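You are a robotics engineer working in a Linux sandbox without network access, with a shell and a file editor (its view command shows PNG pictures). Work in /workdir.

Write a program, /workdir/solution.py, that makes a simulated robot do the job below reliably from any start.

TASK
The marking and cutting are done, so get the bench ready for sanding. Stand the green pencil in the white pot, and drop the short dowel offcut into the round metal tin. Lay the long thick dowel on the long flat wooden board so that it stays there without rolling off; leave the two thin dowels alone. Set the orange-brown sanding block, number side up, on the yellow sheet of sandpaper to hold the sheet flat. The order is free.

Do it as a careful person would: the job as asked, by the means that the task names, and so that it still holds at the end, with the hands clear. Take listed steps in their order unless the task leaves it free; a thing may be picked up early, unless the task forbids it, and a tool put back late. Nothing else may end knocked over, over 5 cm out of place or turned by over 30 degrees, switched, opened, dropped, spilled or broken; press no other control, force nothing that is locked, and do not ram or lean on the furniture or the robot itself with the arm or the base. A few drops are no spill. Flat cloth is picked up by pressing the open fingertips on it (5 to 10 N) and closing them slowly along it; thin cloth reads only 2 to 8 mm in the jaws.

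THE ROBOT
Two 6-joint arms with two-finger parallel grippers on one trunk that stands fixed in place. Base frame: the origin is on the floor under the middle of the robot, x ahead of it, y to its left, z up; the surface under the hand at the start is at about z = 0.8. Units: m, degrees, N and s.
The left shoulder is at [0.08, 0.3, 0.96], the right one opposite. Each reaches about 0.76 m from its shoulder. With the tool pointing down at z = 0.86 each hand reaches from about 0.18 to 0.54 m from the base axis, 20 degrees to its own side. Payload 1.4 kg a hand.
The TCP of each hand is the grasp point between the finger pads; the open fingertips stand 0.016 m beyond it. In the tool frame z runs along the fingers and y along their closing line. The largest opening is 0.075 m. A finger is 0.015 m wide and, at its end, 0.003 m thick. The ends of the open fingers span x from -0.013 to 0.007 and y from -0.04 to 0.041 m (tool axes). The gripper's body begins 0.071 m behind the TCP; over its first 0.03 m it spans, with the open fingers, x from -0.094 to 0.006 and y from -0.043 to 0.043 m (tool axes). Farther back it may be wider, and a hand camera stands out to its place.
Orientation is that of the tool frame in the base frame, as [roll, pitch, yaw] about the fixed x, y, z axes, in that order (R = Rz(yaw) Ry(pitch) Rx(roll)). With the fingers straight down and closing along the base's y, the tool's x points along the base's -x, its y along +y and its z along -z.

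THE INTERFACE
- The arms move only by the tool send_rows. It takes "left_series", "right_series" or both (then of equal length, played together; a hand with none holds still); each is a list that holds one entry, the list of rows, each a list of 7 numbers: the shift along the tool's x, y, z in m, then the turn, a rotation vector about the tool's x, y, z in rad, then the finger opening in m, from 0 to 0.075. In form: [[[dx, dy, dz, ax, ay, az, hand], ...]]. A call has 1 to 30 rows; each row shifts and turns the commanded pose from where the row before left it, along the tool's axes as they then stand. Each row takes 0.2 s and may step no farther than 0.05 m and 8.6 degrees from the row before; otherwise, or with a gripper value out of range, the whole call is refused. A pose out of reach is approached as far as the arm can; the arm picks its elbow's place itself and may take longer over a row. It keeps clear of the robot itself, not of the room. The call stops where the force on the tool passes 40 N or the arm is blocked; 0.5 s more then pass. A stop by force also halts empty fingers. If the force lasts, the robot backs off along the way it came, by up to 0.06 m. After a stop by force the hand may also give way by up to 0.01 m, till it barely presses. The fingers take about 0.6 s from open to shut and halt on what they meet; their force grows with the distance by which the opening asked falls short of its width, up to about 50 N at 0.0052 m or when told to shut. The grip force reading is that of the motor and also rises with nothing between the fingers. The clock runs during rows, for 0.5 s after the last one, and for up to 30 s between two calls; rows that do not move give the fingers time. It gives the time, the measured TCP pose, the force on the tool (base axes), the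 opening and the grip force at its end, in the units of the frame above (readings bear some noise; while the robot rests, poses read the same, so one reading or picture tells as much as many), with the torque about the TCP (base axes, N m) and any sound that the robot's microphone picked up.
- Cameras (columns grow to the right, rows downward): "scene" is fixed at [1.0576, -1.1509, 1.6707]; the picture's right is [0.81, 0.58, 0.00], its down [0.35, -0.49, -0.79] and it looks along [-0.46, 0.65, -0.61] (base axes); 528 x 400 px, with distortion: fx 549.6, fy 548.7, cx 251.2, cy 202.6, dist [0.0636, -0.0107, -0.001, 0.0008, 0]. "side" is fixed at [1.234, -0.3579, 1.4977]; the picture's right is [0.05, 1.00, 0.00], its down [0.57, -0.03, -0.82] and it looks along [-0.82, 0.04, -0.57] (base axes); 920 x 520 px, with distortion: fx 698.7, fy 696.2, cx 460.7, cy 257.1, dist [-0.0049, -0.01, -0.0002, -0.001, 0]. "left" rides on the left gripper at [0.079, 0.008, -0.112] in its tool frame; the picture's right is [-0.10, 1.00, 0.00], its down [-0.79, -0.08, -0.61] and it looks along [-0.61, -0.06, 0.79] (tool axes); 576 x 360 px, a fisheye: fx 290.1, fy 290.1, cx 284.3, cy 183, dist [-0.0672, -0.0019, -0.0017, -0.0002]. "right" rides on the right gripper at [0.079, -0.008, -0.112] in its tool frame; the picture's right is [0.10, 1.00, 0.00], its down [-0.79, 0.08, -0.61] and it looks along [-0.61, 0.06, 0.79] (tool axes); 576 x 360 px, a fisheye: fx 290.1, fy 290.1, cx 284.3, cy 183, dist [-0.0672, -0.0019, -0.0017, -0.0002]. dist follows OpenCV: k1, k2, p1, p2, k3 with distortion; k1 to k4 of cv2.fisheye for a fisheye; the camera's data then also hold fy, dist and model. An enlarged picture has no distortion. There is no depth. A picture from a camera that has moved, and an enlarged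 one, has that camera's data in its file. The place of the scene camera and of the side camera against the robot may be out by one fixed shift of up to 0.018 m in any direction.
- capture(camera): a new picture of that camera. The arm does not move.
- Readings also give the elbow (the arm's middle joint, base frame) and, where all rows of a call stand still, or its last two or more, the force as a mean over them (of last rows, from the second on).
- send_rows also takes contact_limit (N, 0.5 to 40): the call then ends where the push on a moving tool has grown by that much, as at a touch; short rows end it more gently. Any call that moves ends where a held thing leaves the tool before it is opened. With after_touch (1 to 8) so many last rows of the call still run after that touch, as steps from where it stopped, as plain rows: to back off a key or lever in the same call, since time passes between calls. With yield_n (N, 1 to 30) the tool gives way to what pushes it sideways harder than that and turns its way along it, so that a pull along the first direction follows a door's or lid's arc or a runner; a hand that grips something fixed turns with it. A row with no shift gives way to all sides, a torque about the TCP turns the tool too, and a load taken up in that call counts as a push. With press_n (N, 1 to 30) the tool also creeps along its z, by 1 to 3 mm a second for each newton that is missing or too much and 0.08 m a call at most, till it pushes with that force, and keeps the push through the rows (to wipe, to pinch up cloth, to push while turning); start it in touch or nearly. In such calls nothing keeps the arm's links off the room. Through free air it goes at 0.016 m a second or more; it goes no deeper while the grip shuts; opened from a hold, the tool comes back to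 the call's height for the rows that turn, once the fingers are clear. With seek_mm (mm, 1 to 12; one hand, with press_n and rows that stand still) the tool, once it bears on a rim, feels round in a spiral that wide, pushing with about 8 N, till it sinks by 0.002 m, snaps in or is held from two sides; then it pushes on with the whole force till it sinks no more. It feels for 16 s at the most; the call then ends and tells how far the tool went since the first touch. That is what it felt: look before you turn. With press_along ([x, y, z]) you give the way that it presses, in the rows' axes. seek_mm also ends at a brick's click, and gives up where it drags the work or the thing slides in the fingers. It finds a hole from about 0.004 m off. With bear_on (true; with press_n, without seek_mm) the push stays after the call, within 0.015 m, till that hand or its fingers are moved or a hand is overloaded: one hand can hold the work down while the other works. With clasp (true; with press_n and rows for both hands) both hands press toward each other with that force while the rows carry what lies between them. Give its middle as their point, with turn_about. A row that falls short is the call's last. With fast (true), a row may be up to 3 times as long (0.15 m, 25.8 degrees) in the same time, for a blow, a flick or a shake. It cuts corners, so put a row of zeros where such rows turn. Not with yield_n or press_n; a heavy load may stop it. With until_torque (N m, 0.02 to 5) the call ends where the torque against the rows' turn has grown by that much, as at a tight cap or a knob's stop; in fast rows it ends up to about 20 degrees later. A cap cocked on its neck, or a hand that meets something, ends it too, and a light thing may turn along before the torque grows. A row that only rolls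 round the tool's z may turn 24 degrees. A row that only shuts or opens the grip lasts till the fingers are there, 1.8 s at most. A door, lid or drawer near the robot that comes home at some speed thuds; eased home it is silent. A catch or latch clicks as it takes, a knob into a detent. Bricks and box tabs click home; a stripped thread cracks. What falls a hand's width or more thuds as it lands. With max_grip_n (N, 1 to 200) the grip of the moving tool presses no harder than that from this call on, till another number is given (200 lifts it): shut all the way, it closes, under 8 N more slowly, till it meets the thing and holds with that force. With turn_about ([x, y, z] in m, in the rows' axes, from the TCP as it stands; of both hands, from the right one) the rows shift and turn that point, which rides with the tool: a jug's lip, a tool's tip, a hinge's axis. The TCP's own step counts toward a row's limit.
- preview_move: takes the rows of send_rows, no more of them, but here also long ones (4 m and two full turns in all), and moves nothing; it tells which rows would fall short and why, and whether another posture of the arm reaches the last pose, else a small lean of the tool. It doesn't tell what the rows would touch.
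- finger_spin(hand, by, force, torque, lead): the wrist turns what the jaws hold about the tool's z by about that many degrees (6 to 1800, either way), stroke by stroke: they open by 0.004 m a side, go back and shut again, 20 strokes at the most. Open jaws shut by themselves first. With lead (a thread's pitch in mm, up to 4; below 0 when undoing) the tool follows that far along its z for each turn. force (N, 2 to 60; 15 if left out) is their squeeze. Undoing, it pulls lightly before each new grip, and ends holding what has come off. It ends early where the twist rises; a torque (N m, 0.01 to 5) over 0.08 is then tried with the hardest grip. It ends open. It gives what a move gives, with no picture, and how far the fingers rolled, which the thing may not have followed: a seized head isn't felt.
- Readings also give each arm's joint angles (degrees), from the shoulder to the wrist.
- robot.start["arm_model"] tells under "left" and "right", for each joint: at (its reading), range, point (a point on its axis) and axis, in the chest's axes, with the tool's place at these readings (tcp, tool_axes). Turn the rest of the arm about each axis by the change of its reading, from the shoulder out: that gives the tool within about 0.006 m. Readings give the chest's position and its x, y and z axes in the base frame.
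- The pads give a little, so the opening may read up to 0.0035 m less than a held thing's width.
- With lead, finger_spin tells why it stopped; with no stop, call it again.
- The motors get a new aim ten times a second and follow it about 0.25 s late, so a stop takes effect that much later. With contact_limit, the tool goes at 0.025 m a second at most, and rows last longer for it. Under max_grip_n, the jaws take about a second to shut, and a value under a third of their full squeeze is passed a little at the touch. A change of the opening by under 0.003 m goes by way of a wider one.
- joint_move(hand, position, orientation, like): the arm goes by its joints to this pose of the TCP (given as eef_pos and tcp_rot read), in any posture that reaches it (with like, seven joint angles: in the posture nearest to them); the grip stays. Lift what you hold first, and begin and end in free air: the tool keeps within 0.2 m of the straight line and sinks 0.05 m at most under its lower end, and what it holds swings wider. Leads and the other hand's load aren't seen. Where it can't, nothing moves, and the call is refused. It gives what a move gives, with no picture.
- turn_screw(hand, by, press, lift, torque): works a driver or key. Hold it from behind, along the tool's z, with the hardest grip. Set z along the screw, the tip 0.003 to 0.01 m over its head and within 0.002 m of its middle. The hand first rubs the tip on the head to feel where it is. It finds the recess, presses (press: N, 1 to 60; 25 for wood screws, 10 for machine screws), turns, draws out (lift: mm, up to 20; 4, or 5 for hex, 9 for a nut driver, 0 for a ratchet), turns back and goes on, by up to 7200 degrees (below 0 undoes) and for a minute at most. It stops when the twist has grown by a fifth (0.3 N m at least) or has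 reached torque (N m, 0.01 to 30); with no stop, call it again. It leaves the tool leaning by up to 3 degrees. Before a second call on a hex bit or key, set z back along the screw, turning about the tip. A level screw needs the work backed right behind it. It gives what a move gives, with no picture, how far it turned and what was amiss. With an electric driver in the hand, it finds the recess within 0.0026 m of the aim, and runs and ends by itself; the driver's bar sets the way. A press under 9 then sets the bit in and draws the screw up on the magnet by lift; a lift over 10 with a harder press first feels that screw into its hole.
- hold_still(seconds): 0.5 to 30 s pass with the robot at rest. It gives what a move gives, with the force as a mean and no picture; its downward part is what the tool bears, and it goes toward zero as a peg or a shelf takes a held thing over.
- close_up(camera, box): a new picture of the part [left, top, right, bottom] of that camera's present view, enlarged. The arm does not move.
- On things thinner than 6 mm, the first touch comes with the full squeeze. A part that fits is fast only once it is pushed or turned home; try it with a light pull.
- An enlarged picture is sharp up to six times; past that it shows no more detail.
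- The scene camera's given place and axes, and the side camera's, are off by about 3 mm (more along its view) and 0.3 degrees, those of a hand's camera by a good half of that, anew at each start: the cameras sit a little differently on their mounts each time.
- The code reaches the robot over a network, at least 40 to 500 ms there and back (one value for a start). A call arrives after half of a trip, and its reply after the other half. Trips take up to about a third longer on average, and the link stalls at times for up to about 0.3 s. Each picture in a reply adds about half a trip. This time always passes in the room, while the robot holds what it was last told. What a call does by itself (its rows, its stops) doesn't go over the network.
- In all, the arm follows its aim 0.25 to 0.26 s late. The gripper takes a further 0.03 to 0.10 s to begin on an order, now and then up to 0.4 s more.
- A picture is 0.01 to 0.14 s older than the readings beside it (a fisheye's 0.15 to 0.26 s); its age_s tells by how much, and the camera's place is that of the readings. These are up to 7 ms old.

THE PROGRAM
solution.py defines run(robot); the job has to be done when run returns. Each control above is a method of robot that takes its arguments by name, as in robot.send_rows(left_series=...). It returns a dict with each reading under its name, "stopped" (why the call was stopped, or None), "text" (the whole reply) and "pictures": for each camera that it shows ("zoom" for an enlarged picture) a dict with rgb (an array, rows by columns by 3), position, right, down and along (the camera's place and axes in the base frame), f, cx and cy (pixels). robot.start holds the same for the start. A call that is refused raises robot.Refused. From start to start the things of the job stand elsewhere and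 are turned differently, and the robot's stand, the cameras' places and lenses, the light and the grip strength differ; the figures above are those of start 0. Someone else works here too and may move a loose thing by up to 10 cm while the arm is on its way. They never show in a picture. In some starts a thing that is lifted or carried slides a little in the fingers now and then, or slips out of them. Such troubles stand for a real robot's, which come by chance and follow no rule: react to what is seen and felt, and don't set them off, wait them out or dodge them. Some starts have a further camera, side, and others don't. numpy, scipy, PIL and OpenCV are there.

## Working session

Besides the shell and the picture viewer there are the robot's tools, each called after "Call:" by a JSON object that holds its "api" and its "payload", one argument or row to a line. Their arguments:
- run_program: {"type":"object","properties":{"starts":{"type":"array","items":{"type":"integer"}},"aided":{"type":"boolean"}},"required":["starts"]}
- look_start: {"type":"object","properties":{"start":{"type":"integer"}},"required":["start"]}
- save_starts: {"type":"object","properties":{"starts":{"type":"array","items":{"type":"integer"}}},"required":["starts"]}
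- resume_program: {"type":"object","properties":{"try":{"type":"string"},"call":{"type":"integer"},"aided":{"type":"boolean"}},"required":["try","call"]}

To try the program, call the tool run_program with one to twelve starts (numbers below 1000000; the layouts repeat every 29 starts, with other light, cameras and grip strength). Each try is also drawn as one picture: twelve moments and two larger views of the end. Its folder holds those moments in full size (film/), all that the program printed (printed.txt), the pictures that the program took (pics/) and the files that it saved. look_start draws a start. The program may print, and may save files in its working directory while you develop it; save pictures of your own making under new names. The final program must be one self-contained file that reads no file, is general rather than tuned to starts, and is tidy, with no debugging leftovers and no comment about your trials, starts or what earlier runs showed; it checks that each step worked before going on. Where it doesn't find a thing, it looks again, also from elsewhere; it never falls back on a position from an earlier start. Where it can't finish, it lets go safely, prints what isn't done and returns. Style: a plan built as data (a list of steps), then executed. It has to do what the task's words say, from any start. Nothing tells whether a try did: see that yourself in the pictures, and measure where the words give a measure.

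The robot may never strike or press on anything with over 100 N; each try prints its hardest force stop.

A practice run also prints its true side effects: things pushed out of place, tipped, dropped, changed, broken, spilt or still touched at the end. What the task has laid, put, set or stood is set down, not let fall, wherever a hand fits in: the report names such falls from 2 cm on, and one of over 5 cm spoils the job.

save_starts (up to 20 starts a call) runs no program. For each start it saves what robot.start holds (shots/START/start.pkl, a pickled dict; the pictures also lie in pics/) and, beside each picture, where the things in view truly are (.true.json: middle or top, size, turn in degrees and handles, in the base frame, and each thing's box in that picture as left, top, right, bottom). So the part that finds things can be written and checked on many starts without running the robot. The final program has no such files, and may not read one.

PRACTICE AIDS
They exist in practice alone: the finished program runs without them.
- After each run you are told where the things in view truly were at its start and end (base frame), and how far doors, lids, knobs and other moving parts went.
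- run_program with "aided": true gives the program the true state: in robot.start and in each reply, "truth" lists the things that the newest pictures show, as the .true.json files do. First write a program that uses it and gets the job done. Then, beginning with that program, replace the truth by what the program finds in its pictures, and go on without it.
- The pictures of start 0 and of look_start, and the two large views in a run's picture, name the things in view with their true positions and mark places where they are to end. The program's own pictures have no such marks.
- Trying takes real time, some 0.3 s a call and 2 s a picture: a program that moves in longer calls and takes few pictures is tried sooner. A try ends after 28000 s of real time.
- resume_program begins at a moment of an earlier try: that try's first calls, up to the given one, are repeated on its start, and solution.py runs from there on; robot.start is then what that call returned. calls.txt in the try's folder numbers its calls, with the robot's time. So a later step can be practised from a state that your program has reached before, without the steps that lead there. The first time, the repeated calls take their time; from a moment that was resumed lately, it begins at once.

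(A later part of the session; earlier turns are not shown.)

```bash
cd /workdir; cat parts/50_planning.py
```

```text
# ---------------------------------------------------------------- room to move

HOLLOW = {"pot": 0.005, "tin": 0.002}  # wall thickness
ENOUGH = 0.025
PARKED = np.radians([0, -5, 0, 80, 0, 0])
POT_FLOOR = 0.009
POKE_GAP = 0.006
PENCIL_SWAY = Solid(lathe([(0.05, 0.036), (0.1, 0.068), (0.135, 0.02)], 2, 12), 1.0)  # over the pot's middle


def distance_to(solid, points, wall=None):
    """How far points in a solid's own frame are from it; with a wall, it is an open round vessel."""
    low, high = solid.corners.min(0), solid.corners.max(0)
    gap = np.maximum(low - points, points - high).max(-1)
    near = gap < 2 * ENOUGH
    if wall is None:
        gap[near] = solid.gap(points[near])
    else:
        x, y, z = points[near].T
        across = abs(np.hypot(x, y) - high[0] + wall / 2) - wall / 2
        gap[near] = np.where(z > high[2], np.hypot(np.maximum(across, 0), z - high[2]), across)
    return gap


def dots(solid):
    return np.vstack([solid.corners, solid.middles])


def finger_dots(opening):
    return np.vstack([dots(solid) + (0, side * opening / 2, 0) for side, solid in FINGERS])


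def slack(world, hand, joints, opening, load=None, touching=()):
    """For each posture, the room that the hand and its load (name, grip) have beyond their safety margins.

    The fingers and the load may be in contact with what is named in touching."""
    links = world.links(hand, joints)
    tool = links[5] @ TOOL_AT_ZERO
    body = np.concatenate([tool.out(np.vstack([dots(solid) for solid in PALM + CAMERA_PARTS])),
                           links[3].out(dots(ARM_LINKS[3][1]))], 1)
    groups = [(body, 0.008, ()), (tool.out(finger_dots(opening)), 0.003, touching)]
    if load:
        groups.append(((tool @ load[1].inverse()).out(KINDS[load[0]].dots), 0.003, touching))
    obstacles = [(name, KINDS[name].body, world.pose(name)) for name in world.anchors
                 if name != "sheet" and not (load and name == load[0])]
    if world.knows("pot") and world.inside.get("pencil") == "pot":
        obstacles.append(("pencil", PENCIL_SWAY, world.pose("pot")))
    obstacles += [("robot", solid, Pose()) for solid in TRUNK]
    obstacles += [("robot", *part) for part in world.arm_parts(other_hand(hand))]
    spare = np.full(len(joints), ENOUGH)
    for points, margin, allowed in groups:
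        if "bench" not in allowed:
            spare = np.minimum(spare, points[..., 2].min(1) - BENCH_Z - margin)
        low, high = points.min((0, 1)) - 2 * ENOUGH, points.max((0, 1)) + 2 * ENOUGH
        for name, solid, pose in obstacles:
            corners = pose.out(solid.corners)
            if name not in allowed and (corners.max(0) > low).all() and (corners.min(0) < high).all():
                spare = np.minimum(spare, distance_to(solid, pose.into(points), HOLLOW.get(name)).min(1) - margin)
    for points, *_ in groups[:2]:
        spare = np.minimum(spare, above_clutter(world, points).min(1))
    return spare


def above_clutter(world, points):
    """Tools of unknown shape lie to both sides of the job's things: how far points are clear of those strips."""
    sides = [world.pose(name).p[1] for name in ("pot", "sheet", "block") if world.knows(name)]
    y, z = points[..., 1], points[..., 2]
    beyond = np.maximum(min(sides, default=0) - y, y - max(sides, default=0))
    return np.maximum(0.18 - beyond, z - BENCH_Z - 0.15)


def between(start, end):
    return np.linspace(start, end, 2 + int(abs(end - start).max() / 0.03))


def way_along(poses):
    """The distance covered up to each of a series of poses, turns included."""
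    turns = Rotation.from_matrix(poses.R[1:] @ poses.R[:-1].swapaxes(1, 2)).magnitude()
    return np.r_[0, np.cumsum(np.hypot(np.linalg.norm(np.diff(poses.p, axis=0), axis=1), 0.3 * turns) + 1e-9)]


def raised(world, hand, joints, height):
    """The posture with the tool that much higher, as far as the joints allow."""
    tool = world.tool(hand, joints).shifted(UP * height)
    return np.clip(world.reach(hand, tool), JOINT_LOW + 0.1, JOINT_HIGH - 0.1)


def route(world, hand, goal, opening):
    """A short way to a posture that keeps well clear of everything, as close-set postures, or None."""
    ends, load = np.array([world.joints[hand], goal]), world.loads[hand]
    needed = min(0.004, slack(world, hand, ends, opening, load).min() - 0.003)
    heights = world.tool(hand, ends).p[:, 2]
    levels = [heights, *(np.maximum(heights, heights.min() + up) for up in (0.02, 0.04, 0.07, 0.11, 0.16, 0.22, 0.28)),
              heights + 0.03, heights + 0.07, heights + (0.07, 0), heights + (0, 0.05)]
    ways = [[raised(world, hand, q, level - z) for q, z, level in zip(ends, heights, pair) if level > z]
            for pair in levels]
    # Where the wrist turns much, it may do so early or late, or over the parking place.
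    for first, last in [way for way in ways if len(way) == 2]:
        ways += [[first, np.r_[first[:3], last[3:]], last], [first, np.r_[last[:3], first[3:]], last]]
    ways += [[way[0], PARKED, way[1]] for way in ways if len(way) == 2]
    best, least = None, np.inf
    for way in ways:
        stops = [ends[0], *way, ends[1]]
        path = np.vstack([between(a, b) for a, b in zip(stops, stops[1:])])
        steps = np.gradient(way_along(world.tool(hand, path)))
        if steps.sum() < least:
            spare = slack(world, hand, path, opening, load)
            cost = steps @ (1 + 40 * ramp(-spare, -ENOUGH, 0) ** 2)
            if spare.min() >= needed and cost < least:
                best, least = path, cost
    return best


# ---------------------------------------------------------------- where to take hold and where to let go

class Options:
    """Tool poses to choose from, each with a cost and the shift to the pose that it is approached from."""

    def __init__(self, tools, costs, backs):
        self.tools, self.costs, self.backs = tools, costs, np.broadcast_to(backs, tools.p.shape)

    def ranked(self, world, hand, opening, load=None, touching=(), limit=np.inf, count=120):
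        """The reachable and free ones, as (cost, tool, back), cheapest first."""
        joints = np.stack([world.reach(hand, self.tools.shifted(part * self.backs)) for part in (0, 0.4, 1)], 1)
        room = joint_room(joints).min(1)
        costs = np.where(room > 2, self.costs + 4 * ramp(-room, -14, -2) ** 2, np.inf)
        order, found = np.argsort(costs)[:(costs < limit).sum()], []
        for batch in np.array_split(order, range(count, len(order), count))[:6]:
            if len(batch) and not (found and costs[batch[0]] > min(found)[0]):
                spare = slack(world, hand, joints[batch].reshape(-1, 6), opening, load, touching).reshape(-1, 3).min(1)
                found += [(costs[k] + 4 * ramp(-s, -0.01, 0) ** 2, k) for k, s in zip(batch, spare) if s > 0]
        return [(cost, self.tools[k], self.backs[k]) for cost, k in sorted(found) if cost < limit]


def combinations(*values):
    return [column.ravel() for column in np.meshgrid(*values)]


def grips(pose, name, yaw, tilt, roll, along, depth, gap, costs, rise=0.0):
    """Tool poses that straddle a thing: its middle line lies at least depth beyond the TCP, and the fingertips stay
    gap above what it rests on. Yaw and along refer to the thing's own x axis."""
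    kind = KINDS[name]
    R = pose.R @ turn(np.radians(roll)[:, None] * (1, 0, 0)) @ tool_axes(yaw, tilt)
    tips = box((-0.008, -kind.opening / 2, TIP), (0.007, kind.opening / 2, TIP))
    lowest = (R[:, 2] @ tips.T).min(1)
    depth = np.maximum(depth, (gap - kind.size[2] / 2 - rise - lowest) / -R[:, 2, 2])
    tools = Pose(pose.out(along[:, None] * (1, 0, 0)) + np.outer(rise, UP) - depth[:, None] * R[:, :, 2], R)
    return Options(tools, costs, (kind.size[2] + 0.035) * unit(UP - 0.7 * R[:, :, 2]))


def dowel_grips(pose):
    yaw, tilt, roll, along = combinations([0, 180], [0, -10, 10], np.arange(-20, 21, 10), [0, -0.01, 0.01])
    costs = (tilt / 15) ** 2 + (roll / 12) ** 2 + (along / 0.007) ** 2
    return grips(pose, "dowel", yaw, tilt, roll, along, 0.005, 0.004, costs)


def pencil_grips(pose):
    yaw, tilt, roll, along = combinations([0, 180], np.arange(-45, 46, 15), [0, -8, 8], [-0.055, -0.04, 0.04, 0.055])
    costs = (tilt / 35) ** 2 + (roll / 4) ** 2 + 0.3 * (abs(along) > 0.05)
    return grips(pose, "pencil", yaw, tilt, roll, along, 0.0, -0.001, costs)


def offcut_grips(pose):
    yaw, tilt, rise = combinations(np.arange(0, 360, 10), [-15, 0, 15, 25, 35, 42, 48, 53, 56, 59],
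                                   [0.001, 0.006, 0.013])
    costs = (tilt / 35) ** 2 + (rise / 0.009) ** 2
    if abs(pose.R[2, 2]) < 0.5:
        costs += 12 * np.sin(np.radians(2 * yaw)) ** 2
    return grips(flat_pose(*pose.p, heading(pose.R[:, 1])), "offcut", yaw, tilt, 0 * yaw, 0 * yaw, 0.004, 0.004, costs, rise)


def block_grips(pose):
    yaw, tilt, roll, along = combinations([0, 180], [-40, -30, -15, 0, 15, 30, 40, 48, 52], np.arange(-15, 16, 5),
                                          [0, -0.02, 0.02, -0.038, 0.038])
    costs = (tilt / 35) ** 2 + (roll / 4) ** 2 + (along / 0.03) ** 2
    return grips(pose, "block", yaw, tilt, roll, along, 0.004, 0.004, costs)


def level_spots(support, height, grip, yaw, x, y, costs, lift):
    """Tool poses that put a thing level at (x, y, yaw) in its support's frame."""
    places = Pose(np.c_[x, y, np.full(len(x), height)], turn(np.outer(np.radians(yaw), UP)))
    return Options(support @ places @ grip, costs, UP * lift)


def along_board(board, grip):
    yaw, x = combinations([0, 180], [0, -0.025, 0.025])
    height = (KINDS["board"].size[2] + KINDS["dowel"].size[2]) / 2
    return level_spots(board, height, grip, yaw, x, 0 * x, (x / 0.025) ** 2, 0.028)


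def onto_sheet(sheet, grip):
    yaw, x, y = combinations(np.arange(0, 360, 10), [0, -0.01, 0.01], [0, -0.012, 0.012])
    costs = 3 * np.sin(np.radians(yaw)) ** 2 + (np.hypot(x, y) / 0.012) ** 2
    return level_spots(sheet, KINDS["block"].size[2] / 2, grip, yaw, x, y, costs, 0.028)


def into_tin(tin, grip):
    """The offcut hangs in or just over the tin, whichever way up."""
    yaw, tilt, height, inward = combinations(np.arange(-180, 180, 15), [0, 15, 30, 40, 50, 60],
                                             [-0.005, 0.015, 0.03, 0.045, 0.06], [0, 0.012])
    R = tool_axes(yaw, tilt)
    middles = tin.p + np.outer(height, UP) - inward[:, None] * unit(R[:, :, 2] * (1, 1, 0))
    costs = (tilt / 60) ** 2 + 30 * height + 40 * inward
    backs = (0.08 - height)[:, None] * (UP - 0.3 * R[:, :, 2] * (1, 1, 0))
    return Options(Pose(middles - R @ grip.inverse().p, R), costs, backs)


def into_pot(pot, grip):
    """The pencil's longer free end goes down to the pot's floor, upright or leaning a little."""
    lean, way, spin = combinations([0, 8, 15, 22], np.arange(0, 360, 45), np.arange(0, 360, 12))
    keep = (lean > 0) | (way == 0)
    lean, way, spin = np.radians([lean[keep], way[keep], spin[keep]])
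    end = np.sign(grip.p[0])
    tipped = turn(lean[:, None] * np.c_[-np.sin(way), np.cos(way), 0 * way])
    R = tipped @ turn(np.outer(spin, UP)) @ turn([0, -end * np.pi / 2, 0])
    upward, depth = tipped[:, :, 2], KINDS["pot"].size[2] / 2 - POT_FLOOR
    middles = pot.p + upward * (KINDS["pencil"].size[0] / 2 - depth / upward[:, 2:])
    return Options(Pose(middles, R) @ grip, (np.degrees(lean) / 14) ** 2, upward * 0.128)


def onto_bench(origin, grip):
    """Back on the bench, at or near the pose that the thing was taken from."""
    yaw, x, y = combinations([0, -20, 20], *[np.arange(-0.06, 0.061, 0.02)] * 2)
    turned = Pose(origin.p + np.c_[x, y, 0 * x], turn(np.outer(np.radians(yaw), UP)) @ origin.R)
    return Options(turned @ grip, (yaw / 20) ** 2 + (np.hypot(x, y) / 0.03) ** 2, UP * 0.03)


def pokes(face):
    """Tool poses with the shut fingertips just before a point on an upright face; its frame's x points inward."""
    yaw, tilt, spin = combinations(np.arange(-70, 71, 10), np.arange(25, 61, 5), [0, -45, 45, -90, 90])
    R = tool_axes(yaw, tilt) @ turn(np.outer(np.radians(spin), UP))
    tips = box((-0.008, -0.003, TIP), (0.007, 0.003, TIP))
    foremost = np.einsum("nij,nj->ni", R, tips[(R[:, 0] @ tips.T).argmax(1)])
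    tools = face @ Pose((-POKE_GAP, 0, 0) - foremost, R)
    return Options(tools, (tilt / 45) ** 2 + (spin / 90) ** 2, 0.04 * UP - 0.01 * face.R[:, 0] - 0.02 * tools.R[:, :, 2])


def views_onto(point):
    """Tool poses from which the hand's camera looks as steeply as may be down on a point, past the fingers."""
    way, slant, spin, aside, distance = combinations(np.arange(-90, 91, 30), np.arange(0, 51, 10), np.arange(0, 360, 20),
                                                     np.radians([15, 25]), [0.19, 0.23, 0.28])
    sight = tool_axes(way, slant)
    R = sight @ turn(np.outer(np.radians(spin), UP)) @ turn(np.outer(aside, (0, 1, 0)))
    return Options(Pose(point - distance[:, None] * sight[:, :, 2] - R @ CAMERA_PLACE, R), (slant / 15) ** 2, 0.0)


Choice = namedtuple("Choice", "cost hand tool back")


def choose_spot(world, step, hand, grip, limit=np.inf):
    """The best way to put down a thing held with this grip, or None."""
    kind = KINDS[step.thing]
    ranked = step.spots(world.pose(step.target), grip).ranked(
        world, hand, kind.width + 0.014, (step.thing, grip), step.rests_on, limit, 30)
    return Choice(ranked[0][0], hand, *ranked[0][1:]) if ranked else None


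def choose_grip(world, step, pose=None):
    """The best way to take a thing so that it can also be put where the step wants it, or None."""
    pose, best = pose or world.pose(step.thing), Choice(np.inf, None, None, None)
    for hand in HANDS:
        for cost, tool, back in step.grips(pose).ranked(world, hand, KINDS[step.thing].opening, None,
                                                        (step.thing, "bench"), best.cost):
            spot = cost < best.cost and choose_spot(world, step, hand, pose.inverse() @ tool, best.cost - cost)
            if spot:
                best = Choice(cost + spot.cost, hand, tool, back)
    return best if best.hand else None


Clasp = namedtuple("Clasp", "cost faces pokes motion")


def choose_clasp(world, step, present):
    """How to slide a block between both hands' fingertips to where it is easier to grip than now, or None."""
    name, best = step.thing, Clasp(present.cost if present else np.inf, None, None, None)
    pose, half = world.pose(name), KINDS[name].size[0] / 2
    frame = flat_pose(*pose.p, heading(pose.R[:, 0]) % 180)
    faces = {"right": frame @ flat_pose(-half, 0.012, 0.002), "left": frame @ flat_pose(half, 0.012, 0.002, 180)}
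    starts = {hand: pokes(faces[hand]).ranked(world, hand, 0.0)[:15] for hand in HANDS}
    for inward, angle in itertools.product((0.0, 0.04, 0.07, 0.1), (0, -15, 15, -30, 30)):
        parts = np.linspace(0, 1, 20)
        motion = pose.nudged(np.outer(parts, (-inward, 0, 0, 0, 0, np.radians(angle)))) @ pose.inverse()
        outcome = (motion @ pose)[-1]
        grip = choose_grip(world, step, outcome)
        on_sheet = abs(world.pose("sheet").into(outcome.out(KINDS[name].dots))) < KINDS["sheet"].size / 2
        cost = (grip.cost if grip else np.inf) + 10 * inward + abs(angle) / 20 + 5 * on_sheet[:, :2].all(1).any()
        chosen, imagined = {}, copy.copy(world)
        for hand in HANDS if cost < best.cost else ():
            for poke_cost, tool, back in starts[hand]:
                joints = world.reach(hand, motion @ tool)
                spare = slack(imagined, hand, joints[::3], 0.0, (name, pose.inverse() @ tool), ("bench",))
                if joint_room(joints).min() > 2 and spare.min() > np.clip(spare[0] - 0.002, 0, 0.005):
                    chosen[hand] = Choice(poke_cost, hand, tool, back)
                    imagined.joints = {**world.joints, hand: joints[0]}
                    break
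        if len(chosen) == len(HANDS):
            best = Clasp(cost, faces, chosen, motion)
    return best if best.pokes else None
```

```bash
cd /workdir; cat parts/60_rig.py
```

```text
# ---------------------------------------------------------------- moving and looking

class Trouble(Exception):
    """An attempt cannot go on as planned."""


FRICTION = np.radians([0.16, 0.58, 0.2, 0.1, 0.15, 0.15])  # how far a moving joint trails its command
PRESSING = 0.018  # a command this far ahead of the tool means that something is in the way


def read_pose(hand, joints):
    """The tool pose that the robot reports at these joint readings."""
    return Pose(SHOULDER[hand]) @ link_poses(joints)[5] @ TOOL_AT_ZERO


def resample(postures, marks, wanted):
    return np.stack([np.interp(wanted, marks, column) for column in postures.T], -1)


class Rig:
    """The robot, driven by where its tools truly are."""

    def __init__(self, robot):
        self.robot, self.world = robot, World()
        self.fixed_cameras = [camera for camera in ("scene", "side") if camera in robot.start["pictures"]]
        self.note(robot.start)
        self.aims, self.openings = dict(self.world.joints), dict.fromkeys(HANDS, OPEN)
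        self.drags = dict.fromkeys(HANDS, np.zeros(6))  # the way that each joint last moved

    def note(self, reply):
        for hand in HANDS:
            turned = Rotation.from_euler("xyz", reply[f"{hand}_tcp_rot"], degrees=True)
            tool = Pose(reply[f"{hand}_eef_pos"] - SHOULDER[hand], turned.as_matrix())
            self.world.move_arm(hand, joints_for(tool), reply[f"{hand}_width"])

    def send(self, aims):
        """Command each named hand's postures, one a row and in step, with the present openings."""
        rows = {hand: np.vstack([self.aims[hand], postures]) for hand, postures in aims.items()}
        steps = np.max([np.diff(way_along(read_pose(hand, rows[hand]))) for hand in rows], axis=0)
        marks = np.r_[0, np.cumsum(np.ceil(steps / 0.042))]
        for first in range(0, int(marks[-1]), 30):
            wanted = np.arange(first, min(first + 30, marks[-1]) + 1)
            self.play({hand: resample(rows[hand], marks, wanted) for hand in rows})

    def play(self, rows):
        """One call of the robot; a stop or a lost load raises Trouble."""
        series = {}
        for hand, postures in rows.items():
            poses = read_pose(hand, postures)
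            steps = poses[:-1].inverse() @ poses[1:]
            openings = np.full(len(steps.p), self.openings[hand])
            series[f"{hand}_series"] = [np.c_[steps.p, rotvec(steps.R), openings].tolist()]
        try:
            reply = self.robot.send_rows(**series)
        except self.robot.Refused as refusal:
            raise Trouble(f"a move was refused ({refusal})") from refusal
        self.note(reply)
        stopped = reply["stopped"] or next((key for key in reply if "out of reach" in key), None)
        for hand, postures in rows.items():
            self.aims[hand] = postures[-1]
            if stopped:
                self.aims[hand], self.drags[hand] = self.world.joints[hand], np.zeros(6)
            load = self.world.loads[hand]
            if load and not self.holds(hand, load[0]):
                self.world.lose_track(self.world.lose_hold(hand))
                raise Trouble(f"the {load[0]} slipped out of the fingers")
        if stopped:
            raise Trouble(stopped)

    def follow(self, hand, path, speed, keep_bias, friction=FRICTION):
        """Move through close-set postures, starting and ending gently, with the command ahead by the friction.

        What the command is ahead beyond that is kept or let fade."""
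        way = way_along(read_pose(hand, path))
        count = int(np.ceil(1.3 * way[-1] / (0.2 * speed)))
        pace = np.minimum(1.6 * np.sin((np.arange(count) + 0.5) / count * np.pi), 1)
        parts = np.cumsum(pace) / pace.sum()
        rows = resample(path, way, parts * way[-1])
        last, drag, aims = self.world.joints[hand], self.drags[hand], []
        bias = self.aims[hand] - last - friction * drag
        for row, part in zip(rows, parts):
            drag, last = np.clip(drag + (row - last) / np.radians(0.2), -1, 1), row
            aims.append(row + friction * drag + bias * (1 if keep_bias else 1 - part))
        self.drags[hand] = drag
        self.send({hand: np.clip(aims + aims[-1:], JOINT_LOW, JOINT_HIGH)})

    def travel(self, hand, goal):
        """Go to a posture by a free way."""
        for _ in range(2):
            path = route(self.world, hand, goal, max(self.world.widths[hand], self.openings[hand]))
            if path is None:
                raise Trouble(f"there is no free way for the {hand} hand")
            self.follow(hand, path, 0.12 if self.world.loads[hand] else 0.17, keep_bias=False)
            if np.linalg.norm(self.lead(hand)) < 0.03:
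                return
            self.aims[hand] = self.world.joints[hand]

    def glide(self, hand, tool, speed=0.06, friction=FRICTION):
        """Go straight to a tool pose."""
        start = self.world.tool(hand)
        line = start.nudged(np.outer(np.linspace(0, 1, 15), tool.minus(start)))
        self.follow(hand, np.clip(self.world.reach(hand, line), JOINT_LOW, JOINT_HIGH), speed, True, friction)

    def in_step(self, tools):
        """Take both hands through their tool poses together."""
        aims = {hand: self.world.reach(hand, tools[hand]) + self.aims[hand] - self.world.joints[hand] for hand in tools}
        self.send({hand: np.clip(aims[hand], JOINT_LOW, JOINT_HIGH) for hand in aims})

    def shift(self, hand, by, speed=0.06):
        self.glide(hand, self.world.tool(hand).shifted(by), speed)

    def lead(self, hand):
        """How far the command lies ahead of the tool."""
        return read_pose(hand, self.aims[hand]).p - read_pose(hand, self.world.joints[hand]).p

    def settle(self, hand, tool, tolerance, speed=0.04):
        """Go straight to a tool pose and work off what is left, but not against a hindrance. Returns the miss."""
        for boldness in (1, 0.6, 0.4, 0.3, 0.2, 0.2, 0.2, 0.2):
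            self.glide(hand, tool, speed, boldness * FRICTION)
            miss = tool.p - self.world.tool(hand).p
            if np.linalg.norm(miss) < tolerance or self.lead(hand) @ unit(miss) > PRESSING:
                break
        return np.linalg.norm(miss)

    def ease(self, hand):
        """Stop pushing: command the posture that the arm has."""
        self.drags[hand] = np.zeros(6)
        self.send({hand: [self.world.joints[hand]] * 2})

    def jaws(self, hand, opening, rows=3):
        opening = float(np.clip(opening, 0, OPEN))
        if opening != self.openings[hand]:
            self.openings[hand] = opening
            self.send({hand: [self.aims[hand]] * rows})

    def holds(self, hand, name):
        return abs(self.world.widths[hand] - KINDS[name].width + 0.001) < 0.004

    def look(self, camera, wanted=()):
        return self.world.observe(camera, self.robot.capture(camera=camera)["pictures"][camera], wanted)

    def park(self, *hands):
        for hand in hands:
            if abs(self.world.joints[hand] - PARKED).max() > 0.05:
                self.travel(hand, PARKED)
```

```bash
cd /workdir; cat parts/70_job.py; cat dev/t_push.py
```

```text
# ---------------------------------------------------------------- finding things

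LOOKOUTS = {"right": np.radians([(0, 13, -5, 74, 0, 0), (-22, 36, -34, 76, 0, 0), (21, 30, -23, 73, 0, -25)]),
            "left": np.radians([(-24, 31, -28, 79, 0, 0), (-35, 35, -25, 68, 0, 25)])}


def survey(rig):
    """Look the bench over with every camera, which also tells how the arms truly stand."""
    world = rig.world
    for hand in HANDS:
        rig.shift(hand, UP * 0.1, 0.15)
        rig.follow(hand, between(world.joints[hand], PARKED), 0.17, keep_bias=False)
    for camera in itertools.chain(rig.fixed_cameras, tour(rig, reversed(HANDS))):
        sought = [name for name in KINDS if name in world.astray or KINDS[name].long]
        rig.look(camera, [name for name in sought if camera not in HANDS or name not in BYSTANDERS])


def tour(rig, hands):
    """Take the hands to their lookouts, yielding the camera at each."""
    for hand in hands:
        for lookout in LOOKOUTS[hand]:
            rig.travel(hand, lookout)
            yield hand
        rig.park(hand)


def viewpoints(rig, names):
    """Cameras to seek things with, one after the other; the hands move only as the need arises."""
    world = rig.world
    yield from rig.fixed_cameras
    rig.park(*HANDS)
    yield from rig.fixed_cameras
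    for name in filter(world.knows, sorted(names)):
        top = world.pose(name).p + UP * KINDS[name].size[2] / 2
        views = [Choice(cost, hand, tool, back) for hand in HANDS if not world.loads[hand]
                 for cost, tool, back in views_onto(top).ranked(world, hand, OPEN)[:1]]
        if views:
            _, hand, tool, _ = min(views, key=lambda view: view.cost)
            rig.travel(hand, world.reach(hand, tool))
            yield hand
            rig.park(hand)
    yield from tour(rig, HANDS)


def sight(rig, names, cameras):
    """Look till each of the things has been seen; returns those that no camera showed."""
    unseen = set(names)
    for camera in cameras:
        unseen -= rig.look(camera, [name for name in KINDS if name in unseen]).seen
        if not unseen:
            break
    return unseen


def find(rig, *names):
    """Make sure of where things are now: near their last places first, then anywhere on the bench."""
    for _ in range(2):
        names = sight(rig, names, viewpoints(rig, names))
        if not names:
            return
        for name in names:
            rig.world.lose_track(name)
    raise Trouble(f"the {' and the '.join(sorted(names))} cannot be found")


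# ---------------------------------------------------------------- taking and placing

AWKWARD = 7.0  # the cost of a grip from which a thing is better moved first
SQUEEZE = 0.03  # how far the soft arms are sent into a thing to clasp it with a few newtons


def slide(rig, name, clasp):
    """Slide a thing over the bench between both hands' fingertips, unless it has been moved meanwhile."""
    world, planned = rig.world, rig.world.pose(name)
    for hand, poke in clasp.pokes.items():
        rig.jaws(hand, 0.0)
        rig.travel(hand, world.reach(hand, poke.tool.shifted(poke.back)))
    if all(not sight(rig, [name], (hand, *rig.fixed_cameras)) for hand in HANDS) and apart(
            name, world.pose(name), planned) < 0.008:
        moved, strokes = world.pose(name) @ planned.inverse(), {}
        squeeze = np.r_[np.linspace(0, 1, 8), np.ones(len(clasp.motion.p)), np.linspace(1, 0, 8)] * SQUEEZE
        progress = np.clip(np.arange(len(squeeze)) - 8, 0, len(clasp.motion.p) - 1)
        for hand, poke in clasp.pokes.items():
            rig.settle(hand, moved @ poke.tool, 0.003)
            squeezing = Pose(np.outer(squeeze, clasp.faces[hand].R[:, 0]))
            strokes[hand] = moved @ clasp.motion[progress] @ squeezing @ poke.tool
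        rig.in_step(strokes)
        world.put(name, moved @ clasp.motion[-1] @ planned)
        for hand in HANDS:
            rig.shift(hand, 0.06 * unit(UP - world.tool(hand).R[:, 2]))
    rig.park(*HANDS)
    find(rig, name)


def hover(rig, step):
    """Bring an open hand close over the thing, wherever that is moved to meanwhile. Returns the grip to take."""
    world, name = rig.world, step.thing
    for _ in range(5):
        choice = choose_grip(world, step)
        if choice is None:
            raise Trouble(f"the {name} cannot be gripped where it is")
        hand, planned = choice.hand, world.pose(name)
        grip, cameras = planned.inverse() @ choice.tool, (hand, *rig.fixed_cameras)
        rig.park(other_hand(hand))
        rig.jaws(hand, KINDS[name].opening)
        rig.travel(hand, world.reach(hand, choice.tool.shifted(choice.back)))
        if sight(rig, [name], cameras):
            find(rig, name)
        elif apart(name, world.pose(name), planned) < 0.008:
            rig.settle(hand, (world.pose(name) @ grip).shifted(0.65 * choice.back), 0.003)
            if not sight(rig, [name], cameras) and apart(name, world.pose(name), planned) < 0.012:
                return choice._replace(tool=world.pose(name) @ grip)
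            rig.shift(hand, 0.5 * choice.back)
    raise Trouble(f"the {name} is not where it was seen")


def pick(rig, step):
    """Take the step's thing and lift it a little. Returns the hand that holds it."""
    world, name = rig.world, step.thing
    find(rig, name, step.target)
    for _ in range(step.slides):
        choice = choose_grip(world, step)
        clasp = (choice is None or choice.cost > AWKWARD) and choose_clasp(world, step, choice)
        if not clasp:
            break
        slide(rig, name, clasp)
    _, hand, tool, back = hover(rig, step)
    for part, tolerance in ((0.45, 0.0015), (0.2, 0.003), (0.0, 0.0015)):
        miss = rig.settle(hand, tool.shifted(part * back), tolerance)
    if miss > 0.005:
        raise Trouble(f"the fingers do not get down round the {name}")
    rig.jaws(hand, 0.0, 5)
    if not rig.holds(hand, name):
        raise Trouble(f"the fingers missed the {name}")
    tool = world.tool(hand)
    world.put(name, world.pose(name).shifted(-tool.R[:, 1] * tool.into(world.pose(name).p)[1]))
    world.origins[name] = world.pose(name)
    world.take_hold(hand, name)
    rig.shift(hand, 0.035 * unit(back))
    rig.look(hand)
    return hand


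def recheck(rig, step, hand):
    """Look at the target, and at a held thing that may swivel. Returns whether the target was seen."""
    views = [rig.look(hand, [step.target])]
    views += [rig.look(camera, [step.target] + [step.thing] * step.swivels) for camera in rig.fixed_cameras]
    return any(step.target in view.seen for view in views)


def place(rig, step, hand):
    """Bring the held thing to its target, wherever that is moved to meanwhile, and let go of it there."""
    world, name, sought = rig.world, step.thing, False
    for _ in range(6):
        choice = choose_spot(world, step, hand, world.loads[hand][1])
        if choice is None:
            raise Trouble(f"the {step.target} cannot be reached with the {name}")
        goal = world.pose(step.target).inverse() @ choice.tool @ world.loads[hand][1].inverse()
        rig.travel(hand, world.reach(hand, choice.tool.shifted(choice.back)))
        if not (recheck(rig, step, hand) or sought):
            find(rig, step.target)
            sought = True
            continue
        planned = world.pose(step.target)
        tool = planned @ goal @ world.loads[hand][1]
        if np.linalg.norm(tool.minus(choice.tool) * (1, 1, 1, 0.1, 0.1, 0.1)) > 0.008:
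            continue
        lower(rig, hand, tool, choice.back)
        sight(rig, [step.target], (hand, *rig.fixed_cameras))
        if apart(step.target, world.pose(step.target), planned) < 0.015:
            return let_go(rig, hand, choice.back, step.target if step.target in HOLLOW else None)
        rig.shift(hand, choice.back)
    raise Trouble(f"the {name} cannot be lined up with the {step.target}")


def lower(rig, hand, tool, back):
    """Ease the held thing down to where it is let go, or till it bears on something just short of there."""
    world, way = rig.world, unit(back)

    def height():
        return (world.tool(hand).p - tool.p) @ way

    rig.settle(hand, tool.shifted(way * min(height(), back @ way)), 0.007)
    rig.settle(hand, tool.shifted(way * min(height(), 0.014)), 0.009)
    for near_enough in (0.001, 0.002, 0.004, 0.006, 0.008):
        if height() < near_enough or rig.lead(hand) @ way < -PRESSING:
            break
        rig.shift(hand, -way * height(), 0.02)
    if height() > 0.03:
        raise Trouble(f"something is in the way of the {world.loads[hand][0]}")
    rig.ease(hand)


def let_go(rig, hand, back, vessel=None):
    """Open just enough to free the thing and keep it from rolling, then wider, and draw the hand away."""
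    world = rig.world
    name = world.lose_hold(hand)
    if vessel:
        world.forget(name)
        world.inside[name] = vessel
    rig.jaws(hand, KINDS[name].width + 0.006, 8)
    rig.jaws(hand, KINDS[name].width + 0.016, 5)
    rig.shift(hand, 0.08 * unit(back if vessel else UP - 0.7 * world.tool(hand).R[:, 2]))
    rig.look(hand)


def put_back(rig, hand):
    """Set the held thing down on the bench again: where it came from, or else right below."""
    world = rig.world
    name, grip = world.loads[hand]
    spots = onto_bench(world.origins[name], grip).ranked(world, hand, KINDS[name].width + 0.014, (name, grip),
                                                         ("bench",))
    try:
        for _, tool, back in spots[:1]:
            rig.travel(hand, world.reach(hand, tool.shifted(back)))
            lower(rig, hand, tool, back)
    except Trouble as trouble:
        print(f"While putting the {name} back: {trouble}")
    if world.loads[hand]:
        height = world.pose(name).out(KINDS[name].body.corners)[:, 2].min() - BENCH_Z
        for _ in range(int(height / 0.01)):
            if rig.settle(hand, world.tool(hand).shifted(-UP * 0.01), 0.004) > 0.004:
                break
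        world.lose_track(name)
        let_go(rig, hand, UP)


def clear_hands(rig):
    """Put down what is held, draw the hands back from the work and park them."""
    world = rig.world
    for hand in HANDS * 2:
        try:
            tool = world.tool(hand)
            if world.loads[hand]:
                put_back(rig, hand)
            elif tool.p[2] < BENCH_Z + 0.13:
                rig.jaws(hand, max(rig.openings[hand], world.widths[hand] + 0.015))
                rig.shift(hand, 0.07 * unit(UP - 0.5 * tool.R[:, 2]))
            rig.park(hand)
        except Trouble as trouble:
            print(f"While clearing the {hand} hand: {trouble}")


# ---------------------------------------------------------------- the job

WARM, GREEN, DARK = np.array([1, 0, -1]), np.array([-1, 1, 0]), np.array([-0.25, -0.25, 0])


def shows_patch(rig, name, hue, area):
    """Whether some camera shows such a patch on the thing's top or in its mouth."""
    for camera in viewpoints(rig, [name]):
        view = rig.look(camera, [name])
        if name in view.seen and rig.world.patch_area(view, name, hue) > area:
            return True
    return False


def resting_place(rig, name, support):
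    """A thing's pose in its support's frame, or None while it is still moving."""
    world, poses = rig.world, []
    for _ in range(2):
        rig.note(rig.robot.hold_still(seconds=1.5))
        world.lose_track(name)
        find(rig, name, support)
        poses.append(world.pose(support).inverse() @ world.pose(name))
    return poses[1] if apart(name, *poses) < 0.012 else None


def dowel_lies_on_board(rig):
    place, half = resting_place(rig, "dowel", "board"), KINDS["board"].size / 2
    if place is None:
        return False
    ends = place.out(np.outer([-1, 1], (half[0], 0, 0)))
    return abs(place.p[0]) < 0.1 and (abs(ends[:, 1]) < half[1] - 0.012).all() and (ends[:, 2] > half[2]).all()


def block_lies_on_sheet(rig):
    place = resting_place(rig, "block", "sheet")
    return place is not None and np.hypot(*place.p[:2]) < 0.03 and shows_patch(rig, "block", DARK, 4e-5)


def offcut_is_in_tin(rig):
    return not rig.world.knows("offcut") and shows_patch(rig, "tin", WARM, 6e-5)


def pencil_is_in_pot(rig):
    return not rig.world.knows("pencil") and shows_patch(rig, "pot", GREEN, 6e-5)


Step = namedtuple("Step", "words thing target grips spots check rests_on swivels slides", defaults=((), False, 0))
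PLAN = [
    Step("lay the thick dowel on the board", "dowel", "board", dowel_grips, along_board, dowel_lies_on_board,
         rests_on=("board",)),
    Step("drop the offcut into the tin", "offcut", "tin", offcut_grips, into_tin, offcut_is_in_tin),
    Step("set the sanding block on the sandpaper", "block", "sheet", block_grips, onto_sheet, block_lies_on_sheet,
         rests_on=("bench",), slides=2),
    Step("stand the pencil in the pot", "pencil", "pot", pencil_grips, into_pot, pencil_is_in_pot, swivels=True),
]
ATTEMPTS = 3
ROUNDS = 3


def succeeds(rig, words, action):
    """Run an action that tells whether it worked; after trouble, the hands are cleared."""
    try:
        return action(rig)
    except Trouble as trouble:
        print(f"While trying to {words}: {trouble}")
        clear_hands(rig)
        return False


def carry_out(rig, step):
    def attempt(rig):
        hand = pick(rig, step)
        place(rig, step, hand)
        rig.park(hand)
        return step.check(rig)

    return any(succeeds(rig, step.words, attempt) for _ in range(ATTEMPTS))


def run(robot):
    rig, left = Rig(robot), PLAN
    succeeds(rig, "look the bench over", survey)
    for _ in range(ROUNDS):
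        for step in left:
            carry_out(rig, step)
        left = [step for step in PLAN if not succeeds(rig, step.words, step.check)]
        if not left:
            break
    clear_hands(rig)
    print("Not done: " + "; ".join(step.words for step in left) if left else "The bench is ready for sanding.")
from lib import *
step=PLAN[2]
def desc(w,c):
    q=np.degrees(w.reach(c.hand,c.tool)); z=c.tool.R[:,2]
    return f'{c.hand[0]} c{c.cost:.0f} t{np.degrees(np.arccos(-z[2].clip(-1,1))):.0f} r{np.degrees(np.arcsin(c.tool.R[2,1])):.0f} el{q[2]:.0f}'
for i,x,y,yaw in eval(sys.argv[1]):
    w=World(); T=starttruth(i)
    for n,p in T.items(): w.put(n,p)
    w.put('thin dowel',flat_pose(T['sheet'].p[0]+.177,T['sheet'].p[1]-.13,.808,90))
    w.put('dowel',T['board'].shifted(UP*.035)); w.put('block',flat_pose(x,y,.816,yaw))
    for h in HANDS: w.joints[h]=PARKED; w.widths[h]=OPEN
    t=time.time(); c=choose_grip(w,step); o=f'{i} {x} {y} {yaw}: '+(desc(w,c) if c else 'NONE')
    if not c or c.cost>AWKWARD:
        d=choose_clasp(w,step,c)
        if d: P=d.motion[-1]@w.pose('block'); o+=f' push {[desc(w,p) for p in d.pokes.values()]} to {P.p[:2]*1e3} {heading(P.R[:,0])%180:.0f} > '; w.put('block',P); c=choose_grip(w,step); o+=desc(w,c) if c else 'NONE'
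        else: o+=' no push'
    print(o,f'{time.time()-t:.1f}s',flush=True)
```

```bash
cd /workdir; cat parts/30_vision.py
```

```text
# ---------------------------------------------------------------- the things and how they look

class Kind:
    """A thing's body, the part of it that shows a clear outline, and its colour class."""

    def __init__(self, corners, tone, yaws=(0.0,), shown=None, spacing=0.006, opening=OPEN, topples=False):
        self.body = Solid(corners, spacing)
        self.shown = self.body if shown is None else Solid(shown, spacing)
        self.tone, self.turns = tone, turn(np.outer(np.radians(yaws), UP))
        if topples:
            self.turns = np.vstack([self.turns, turn(np.outer(np.radians(ANY_YAW[::4]), UP)) @ turn([0, np.pi / 2, 0])])
        self.size = np.ptp(self.body.corners, axis=0)
        self.rest = BENCH_Z + self.size[2] / 2
        middle, half = self.shown.corners.mean(0), np.ptp(self.shown.corners, axis=0) / 2
        self.core = middle + np.random.default_rng(0).uniform(-0.6, 0.6, (12, 3)) * half
        self.inset = min(0.006, half[1])
        self.long = self.size[0] > 0.5
        self.width, self.opening = self.size[1], opening
        self.dots = np.vstack([self.body.corners, self.body.middles[::1 + len(self.body.middles) // 150]])


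ANY_YAW = np.arange(0, 180, 5)
LENGTHWISE = np.arange(60, 120, 1.0)
KINDS = {
    "board": Kind(slab(0.66, 0.089, 0.038, 0.002), "pale", LENGTHWISE, spacing=0.012),
    "dowel": Kind(rod(0.762, 0.016), "pale", LENGTHWISE, spacing=0.012, opening=0.048),
    "thin dowel": Kind(rod(0.914, 0.008, 12), "pale", LENGTHWISE, spacing=0.02),
    "other thin dowel": Kind(rod(0.914, 0.008, 12), "pale", LENGTHWISE, spacing=0.02),
    "pot": Kind(can(0.1, 0.039), "white"),
    "tin": Kind(can(0.07, 0.05), "metal", shown=can(0.002, 0.05, 32) + UP * 0.034),
    "block": Kind(slab(0.12, 0.064, 0.032, 0.003), "cork", ANY_YAW),
    "sheet": Kind(slab(0.14, 0.115, 0.0005), "yellow", ANY_YAW),
    "pencil": Kind(rod(0.172, 0.004, 12), "green", ANY_YAW, shown=rod(0.133, 0.0038, 12), opening=0.024),
    "grey block": Kind(slab(0.12, 0.064, 0.032, 0.003), "white", ANY_YAW),
    "offcut": Kind(can(0.03, 0.0155), "pale", opening=0.052, topples=True),
}
BYSTANDERS = ("thin dowel", "other thin dowel", "grey block")
# Weights on (log R, log G, log B) under which a thing of each colour class stands out from the bench by about 1.
EDGE_WEIGHTS = {"pale": [(0, 0.5, 1.0)], "white": [(0, 0.5, 1.0), (-2, 0, 2)], "metal": [(-2.5, 0, 2.5), (0, 0.7, 0.7)],
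                "cork": [(4, 0, -2.5), (2.5, -3, 0), (4, 0, -4)], "yellow": [(1, 2, -2.4)], "green": [(-2, 2, 0)]}

HAND_SIGHT = 0.6  # a hand's camera shows farther things too coarsely


def apart(name, first, second):
    """How far the outline of a thing lies apart between two poses."""
    corners = KINDS[name].body.corners
    return np.linalg.norm(first.out(corners)[:, None] - second.out(corners), axis=-1).min(1).max()


def ramp(value, low, high):
    return np.clip((value - low) / (high - low), 0, 1)


def tones_of(shade):
    """How much each pixel belongs to each colour class, from its log colour relative to the bench."""
    light, green, blue = shade[..., 1], shade[..., 1] - shade[..., 0], shade[..., 2] - shade[..., 1]
    neutral = ramp(green + blue, 0.18, 0.32)
    yellow = ramp(-blue, 0.17, 0.25) * ramp(light, 0.0, 0.2) * ramp(-green, -0.25, -0.15)
    return {"pale": ramp(light + blue, 0.22, 0.45),
            "white": neutral * ramp(light, -0.3, 0.1),
            "metal": neutral * ramp(-light, -0.7, -0.2),
            "yellow": yellow,
            "cork": ramp(0.4 * np.maximum(light, 0) - green - blue, 0.11, 0.2) * (1 - yellow),
            "green": ramp(green - 0.85 * np.maximum(blue, 0), 0.1, 0.25)}


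def sample(image, pixels):
    """Interpolated values of an image at pixel places of any shape."""
    flat = pixels.reshape(-1, 2).astype(np.float32)
    count = len(flat)
    flat = np.vstack([flat, np.zeros((1000 - count % 1000, 2), np.float32)])
    values = cv2.remap(image, flat.reshape(-1, 1000, 2), None, cv2.INTER_LINEAR, borderMode=cv2.BORDER_REPLICATE)
    return values.reshape(len(flat), -1)[:count].reshape(pixels.shape[:-1] + image.shape[2:])


class View:
    """One picture, with its lens and the pose (x right, y down, z along) that it was taken from."""

    def __init__(self, camera, picture):
        self.camera = camera
        self.rgb = np.asarray(picture["rgb"])
        self.focal = np.array([picture["f"], picture.get("fy", picture["f"])])
        self.centre = np.array([picture["cx"], picture["cy"]])
        self.dist = np.array(picture.get("dist", np.zeros(5)), float)
        self.fisheye = picture.get("model") == "fisheye"
        axes = np.array([picture["right"], picture["down"], picture["along"]]).T
        self.told = self.pose = Pose(picture["position"], Rotation.from_matrix(axes).as_matrix())
        self.shade = np.log(cv2.GaussianBlur(self.rgb.astype(np.float32), (0, 0), 0.6) + 8)
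        self.tones, self.robot_parts, self.masks = {}, [], {}

    def project(self, points):
        """Pixel places of points, and whether each is inside the picture."""
        local = self.pose.into(points)
        across, depth, d = local[..., :2], local[..., 2:], self.dist
        if self.fisheye:
            radius = np.linalg.norm(across, axis=-1, keepdims=True) + 1e-9
            angle = np.arctan2(radius, depth)
            seen, s = (angle < 1.07) & (np.hypot(radius, depth) < HAND_SIGHT), np.minimum(angle, 1.4) ** 2
            plane = across / radius * angle * (1 + s * (d[0] + s * (d[1] + s * (d[2] + s * d[3]))))
        else:
            plane = across / np.maximum(depth, 0.01)
            s = (plane ** 2).sum(-1, keepdims=True)
            seen = (depth > 0.01) & (s < 1.5)
            plane = plane * (1 + s * (d[0] + s * (d[1] + s * d[4])) + 2 * plane @ d[[3, 2], None]) + s * d[[3, 2]]
        pixels = plane * self.focal + self.centre
        inside = (pixels > 2) & (pixels < np.array(self.rgb.shape[1::-1]) - 3)
        return pixels, seen[..., 0] & inside.all(-1)

    def pixel_slopes(self, points):
        """d pixel / d point, as (n, 2, 3)."""
        pixels = self.project(points + 1e-5 * np.eye(4, 3)[:, None])[0]
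        return np.moveaxis(pixels[:3] - pixels[3], 0, -1) / 1e-5

    def hidden(self, points, placed, margin=0.002, depth=1.0):
        """Whether the line of sight to each point meets one of the placed solids before that relative depth."""
        hidden = np.zeros(len(points), bool)
        for solid, pose in placed:
            hidden |= solid.crossing(pose.into(self.pose.p), pose.into(points), margin) < depth
        return hidden

    def covered(self, key, placed):
        """A mask of the pixels in which the placed solids appear; it is kept under the key."""
        if key not in self.masks:
            height, width = self.rgb.shape[:2]
            step = max(3, width // 200)
            grid = np.stack(np.meshgrid(np.arange(0, width, step), np.arange(0, height, step)), -1) + (step - 1) / 2
            lens = np.array([[self.focal[0], 0, self.centre[0]], [0, self.focal[1], self.centre[1]], [0, 0, 1]])
            undistort = cv2.fisheye.undistortPoints if self.fisheye else cv2.undistortPoints
            plane = undistort(grid.reshape(-1, 1, 2), lens, self.dist)[:, 0]
            rays = self.pose.out(unit(np.c_[plane, np.ones(len(plane))]))
            mask = self.hidden(rays, placed, 0.002, 3.0).reshape(grid.shape[:2])
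            self.masks[key] = mask.repeat(step, 0).repeat(step, 1)[:height, :width]
        return self.masks[key]

    def bench_shade(self):
        """The bench's own log colour: the middle value of the brown pixels on the work area."""
        grid = np.stack(np.meshgrid(np.arange(0.35, 0.8, 0.01), np.arange(-0.7, 0.3, 0.01), BENCH_Z), -1)
        pixels, seen = self.project(grid.reshape(-1, 3))
        shades = sample(self.shade, pixels[seen])
        return np.median(shades[shades[:, 0] - shades[:, 2] > 0.25], axis=0)


def silhouette(solid, pose, eye, skip_near_end=False):
    """The edge pieces on a solid's outline: their middles, their spans and the outward directions."""
    to_eye = pose.into(eye) - solid.middles
    left_seen = (solid.left * to_eye).sum(1) > 0
    on_outline = left_seen != ((solid.right * to_eye).sum(1) > 0)
    if skip_near_end:  # end grain is as dark as the bench
        on_outline &= abs(np.where(left_seen, solid.left[:, 0], solid.right[:, 0])) < 0.5
    outward = unit(np.cross(solid.spans[on_outline], to_eye[on_outline]))
    outward *= np.sign((outward * (solid.left + solid.right)[on_outline]).sum(1))[:, None]
    return pose.out(solid.middles[on_outline]), solid.spans[on_outline] @ pose.R.T, outward @ pose.R.T


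class Outline:
    """The pieces of a thing's outline that a view should show, in pixels."""

    def __init__(self, view, kind, pose, in_front=(), alike=()):
        points, spans, outward = silhouette(kind.shown, pose, view.pose.p, kind.long)
        pixels, seen = view.project(points)
        seen[seen] = ~(view.hidden(points[seen], in_front) | view.hidden(points[seen], alike, depth=np.inf))
        lengths = np.linalg.norm(spans, axis=1)
        self.share = lengths[seen].sum() / max(lengths.sum(), 1e-9)
        self.view, self.tone = view, kind.tone
        self.points, self.pixels = points[seen], pixels[seen]
        self.slopes = view.pixel_slopes(self.points)
        along = np.einsum("nij,nj->ni", self.slopes, spans[seen])
        self.normals = unit(along[:, ::-1] * [1, -1])
        self.normals *= np.sign(np.einsum("ni,nij,nj->n", self.normals, self.slopes, outward[seen]))[:, None]
        # Offsets are counted in pixels, or in steps of 0.6 mm where the picture is finer than the shapes are known.
        self.grain = np.maximum(1, 0.0006 * np.linalg.norm(self.slopes[:, 0], axis=1))[:, None]
        self.weights = np.minimum(np.linalg.norm(along, axis=1) / 10 / self.grain[:, 0], 1)

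    def motion(self, origin):
        """d pixel / d nudge of the pieces about an origin, as (n, 2, 6)."""
        return np.concatenate([self.slopes, np.cross((self.points - origin)[:, None], self.slopes)], -1)

    def edges(self, reach):
        """For each piece, the offset of the likeliest edge near it, and how clear that edge is."""
        steps = np.arange(-reach - 1.5, reach + 1.6, 0.5)
        probes = self.pixels[:, None] + steps[:, None] * (self.normals * self.grain)[:, None]
        profile = sample(self.view.shade, probes)
        drop = ((profile[:, :-4] - profile[:, 4:]) @ np.array(EDGE_WEIGHTS[self.tone]).T).max(-1)
        before, here, after, steps = drop[:, :-2], drop[:, 1:-1], drop[:, 2:], steps[3:-3]
        strength = np.where((here >= before) & (here >= after), here, 0)
        pick = np.arange(len(drop)), (np.minimum(strength, 0.6) * np.exp(-(steps / reach) ** 2)).argmax(1)
        bend = np.minimum(before - 2 * here + after, -1e-6)[pick]
        offsets = steps[pick[1]] + np.clip(0.25 * (before - after)[pick] / bend, -0.5, 0.5)
        return offsets, ramp(strength[pick], 0.1, 0.25)

    def support(self):
        """The part of the outline that has an edge right under it; a thing's foot, often in shade, counts less."""
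        offsets, clear = self.edges(3)
        weights = self.weights * (0.4 + 0.6 * ramp(self.points[:, 2] - BENCH_Z, 0.005, 0.028))
        return (weights * clear * ramp(-abs(offsets), -2.0, -1.2)).sum() / (weights.sum() + 1e-9)


def match_scores(view, kind, tone_map, pose, shifts, count=200):
    """How well the thing's colour fills its outline and ends there, for shifted copies of a pose; NaN is hidden."""
    points, spans, outward = silhouette(kind.shown, pose, view.pose.p, kind.long)
    lengths = np.linalg.norm(spans, axis=1)
    pick = np.searchsorted(np.cumsum(lengths), (np.arange(count) + 0.5) / count * lengths.sum())
    probes = np.vstack([points[pick] - kind.inset * outward[pick], points[pick] + 0.007 * outward[pick],
                        pose.out(kind.core)])
    pixels, seen = view.project(probes + shifts[:, None])
    inside, outside, core = np.split(np.where(seen, sample(tone_map, pixels), np.nan), [count, 2 * count], axis=1)
    filled = (np.nansum(core, 1) + 0.5) / (np.isfinite(core).sum(1) + 1)
    return np.nansum(1.3 * inside - 0.3 - np.nan_to_num(outside, nan=0.4), 1) / count * np.sqrt(filled)


def search(view, kind, tone_map, low, high, height):
    """The best-matching level poses with their middles in a region, as (score, pose), best first."""
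    step = max(0.006, kind.size[0] / 70)
    xs, ys = (np.arange(a, b, step) for a, b in zip(low, high))
    places = np.stack(np.meshgrid(xs, ys, height), -1).reshape(-1, 3)
    pixels, seen = view.project(places + kind.core.mean(0))
    spread = max(1, int(0.02 * view.focal[0] / np.linalg.norm(places.mean(0) - view.pose.p)))
    likely = cv2.dilate(np.nan_to_num(tone_map), np.ones((spread, spread)))
    places = places[seen & (sample(likely, pixels) > 0.6)]
    if not len(places):
        return []
    middle = places.mean(0)
    scores = np.array([match_scores(view, kind, tone_map, Pose(middle, R), places - middle, 32) for R in kind.turns])
    scores -= 0.08 * (kind.turns[:, 2, 2, None] < 0.5)
    turns, scores, found = kind.turns[scores.argmax(0)], scores.max(0), []
    for _ in range(4):
        k = scores.argmax()
        if scores[k] < 0.1:
            break
        found.append(polish(view, kind, tone_map, Pose(places[k], turns[k])))
        scores[np.linalg.norm(places - places[k], axis=1) < 0.03] = 0
    return sorted(found, key=lambda entry: -entry[0])


def polish(view, kind, tone_map, pose):
    """The best match close to a pose, as (score, pose)."""
    yaw_step, along = np.radians(1 if kind.long else 5), flat_pose(0, 0, 0, heading(pose.R[:, 0])).R
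    for step in (0.004, 0.002, 0.001):
        grid = np.stack(np.meshgrid(np.arange(-3, 4) * max(1, kind.size[0] / 0.2), np.arange(-3, 4), 0), -1)
        shifts = step * grid.reshape(-1, 3) @ along.T
        turned = [pose.nudged(np.r_[0, 0, 0, UP * k * yaw_step * step / 0.008]) for k in (0, -1, 1)]
        scores = np.array([match_scores(view, kind, tone_map, option, shifts) for option in turned])
        k, j = np.unravel_index((scores - 0.02 * np.linalg.norm(shifts, axis=1)).argmax(), scores.shape)
        pose = turned[k].shifted(shifts[j])
    return scores[k, j], pose


def vacated(view, kind, tone_map, old, new):
    """Whether the picture shows bare the places that a thing would have left by moving from one pose to another."""
    points = old.out(kind.core)
    points = points[~view.hidden(points, [(kind.body, new)], depth=np.inf)]
    pixels, seen = view.project(points)
    tones = sample(tone_map, pixels[seen])
    tones = tones[np.isfinite(tones)]
    return len(points) < 3 or (len(tones) >= 2 and (tones > 0.5).mean() < 0.25)


def slide_search(view, kind, tone_map, pose, tool):
    """The best match among the poses that a held thing can slide or swivel to between the pads."""
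    shifts = np.stack(np.meshgrid(np.arange(-0.03, 0.031, 0.003), 0, np.arange(-0.006, 0.013, 0.003)), -1)
    shifts = shifts.reshape(-1, 3) @ tool.R.T
    angles = np.linspace(-1, 1, 31) * min(0.6, 0.1 / kind.size[0])
    swivelled = [tool @ Pose(R=turn([0, angle, 0])) @ tool.inverse() @ pose for angle in angles]
    scores = np.array([match_scores(view, kind, tone_map, option, shifts, 60) for option in swivelled])
    scores -= 3 * np.linalg.norm(shifts, axis=1) + 0.2 * abs(angles)[:, None]
    k, j = np.unravel_index(scores.argmax(), scores.shape)
    return swivelled[k].shifted(shifts[j])
```

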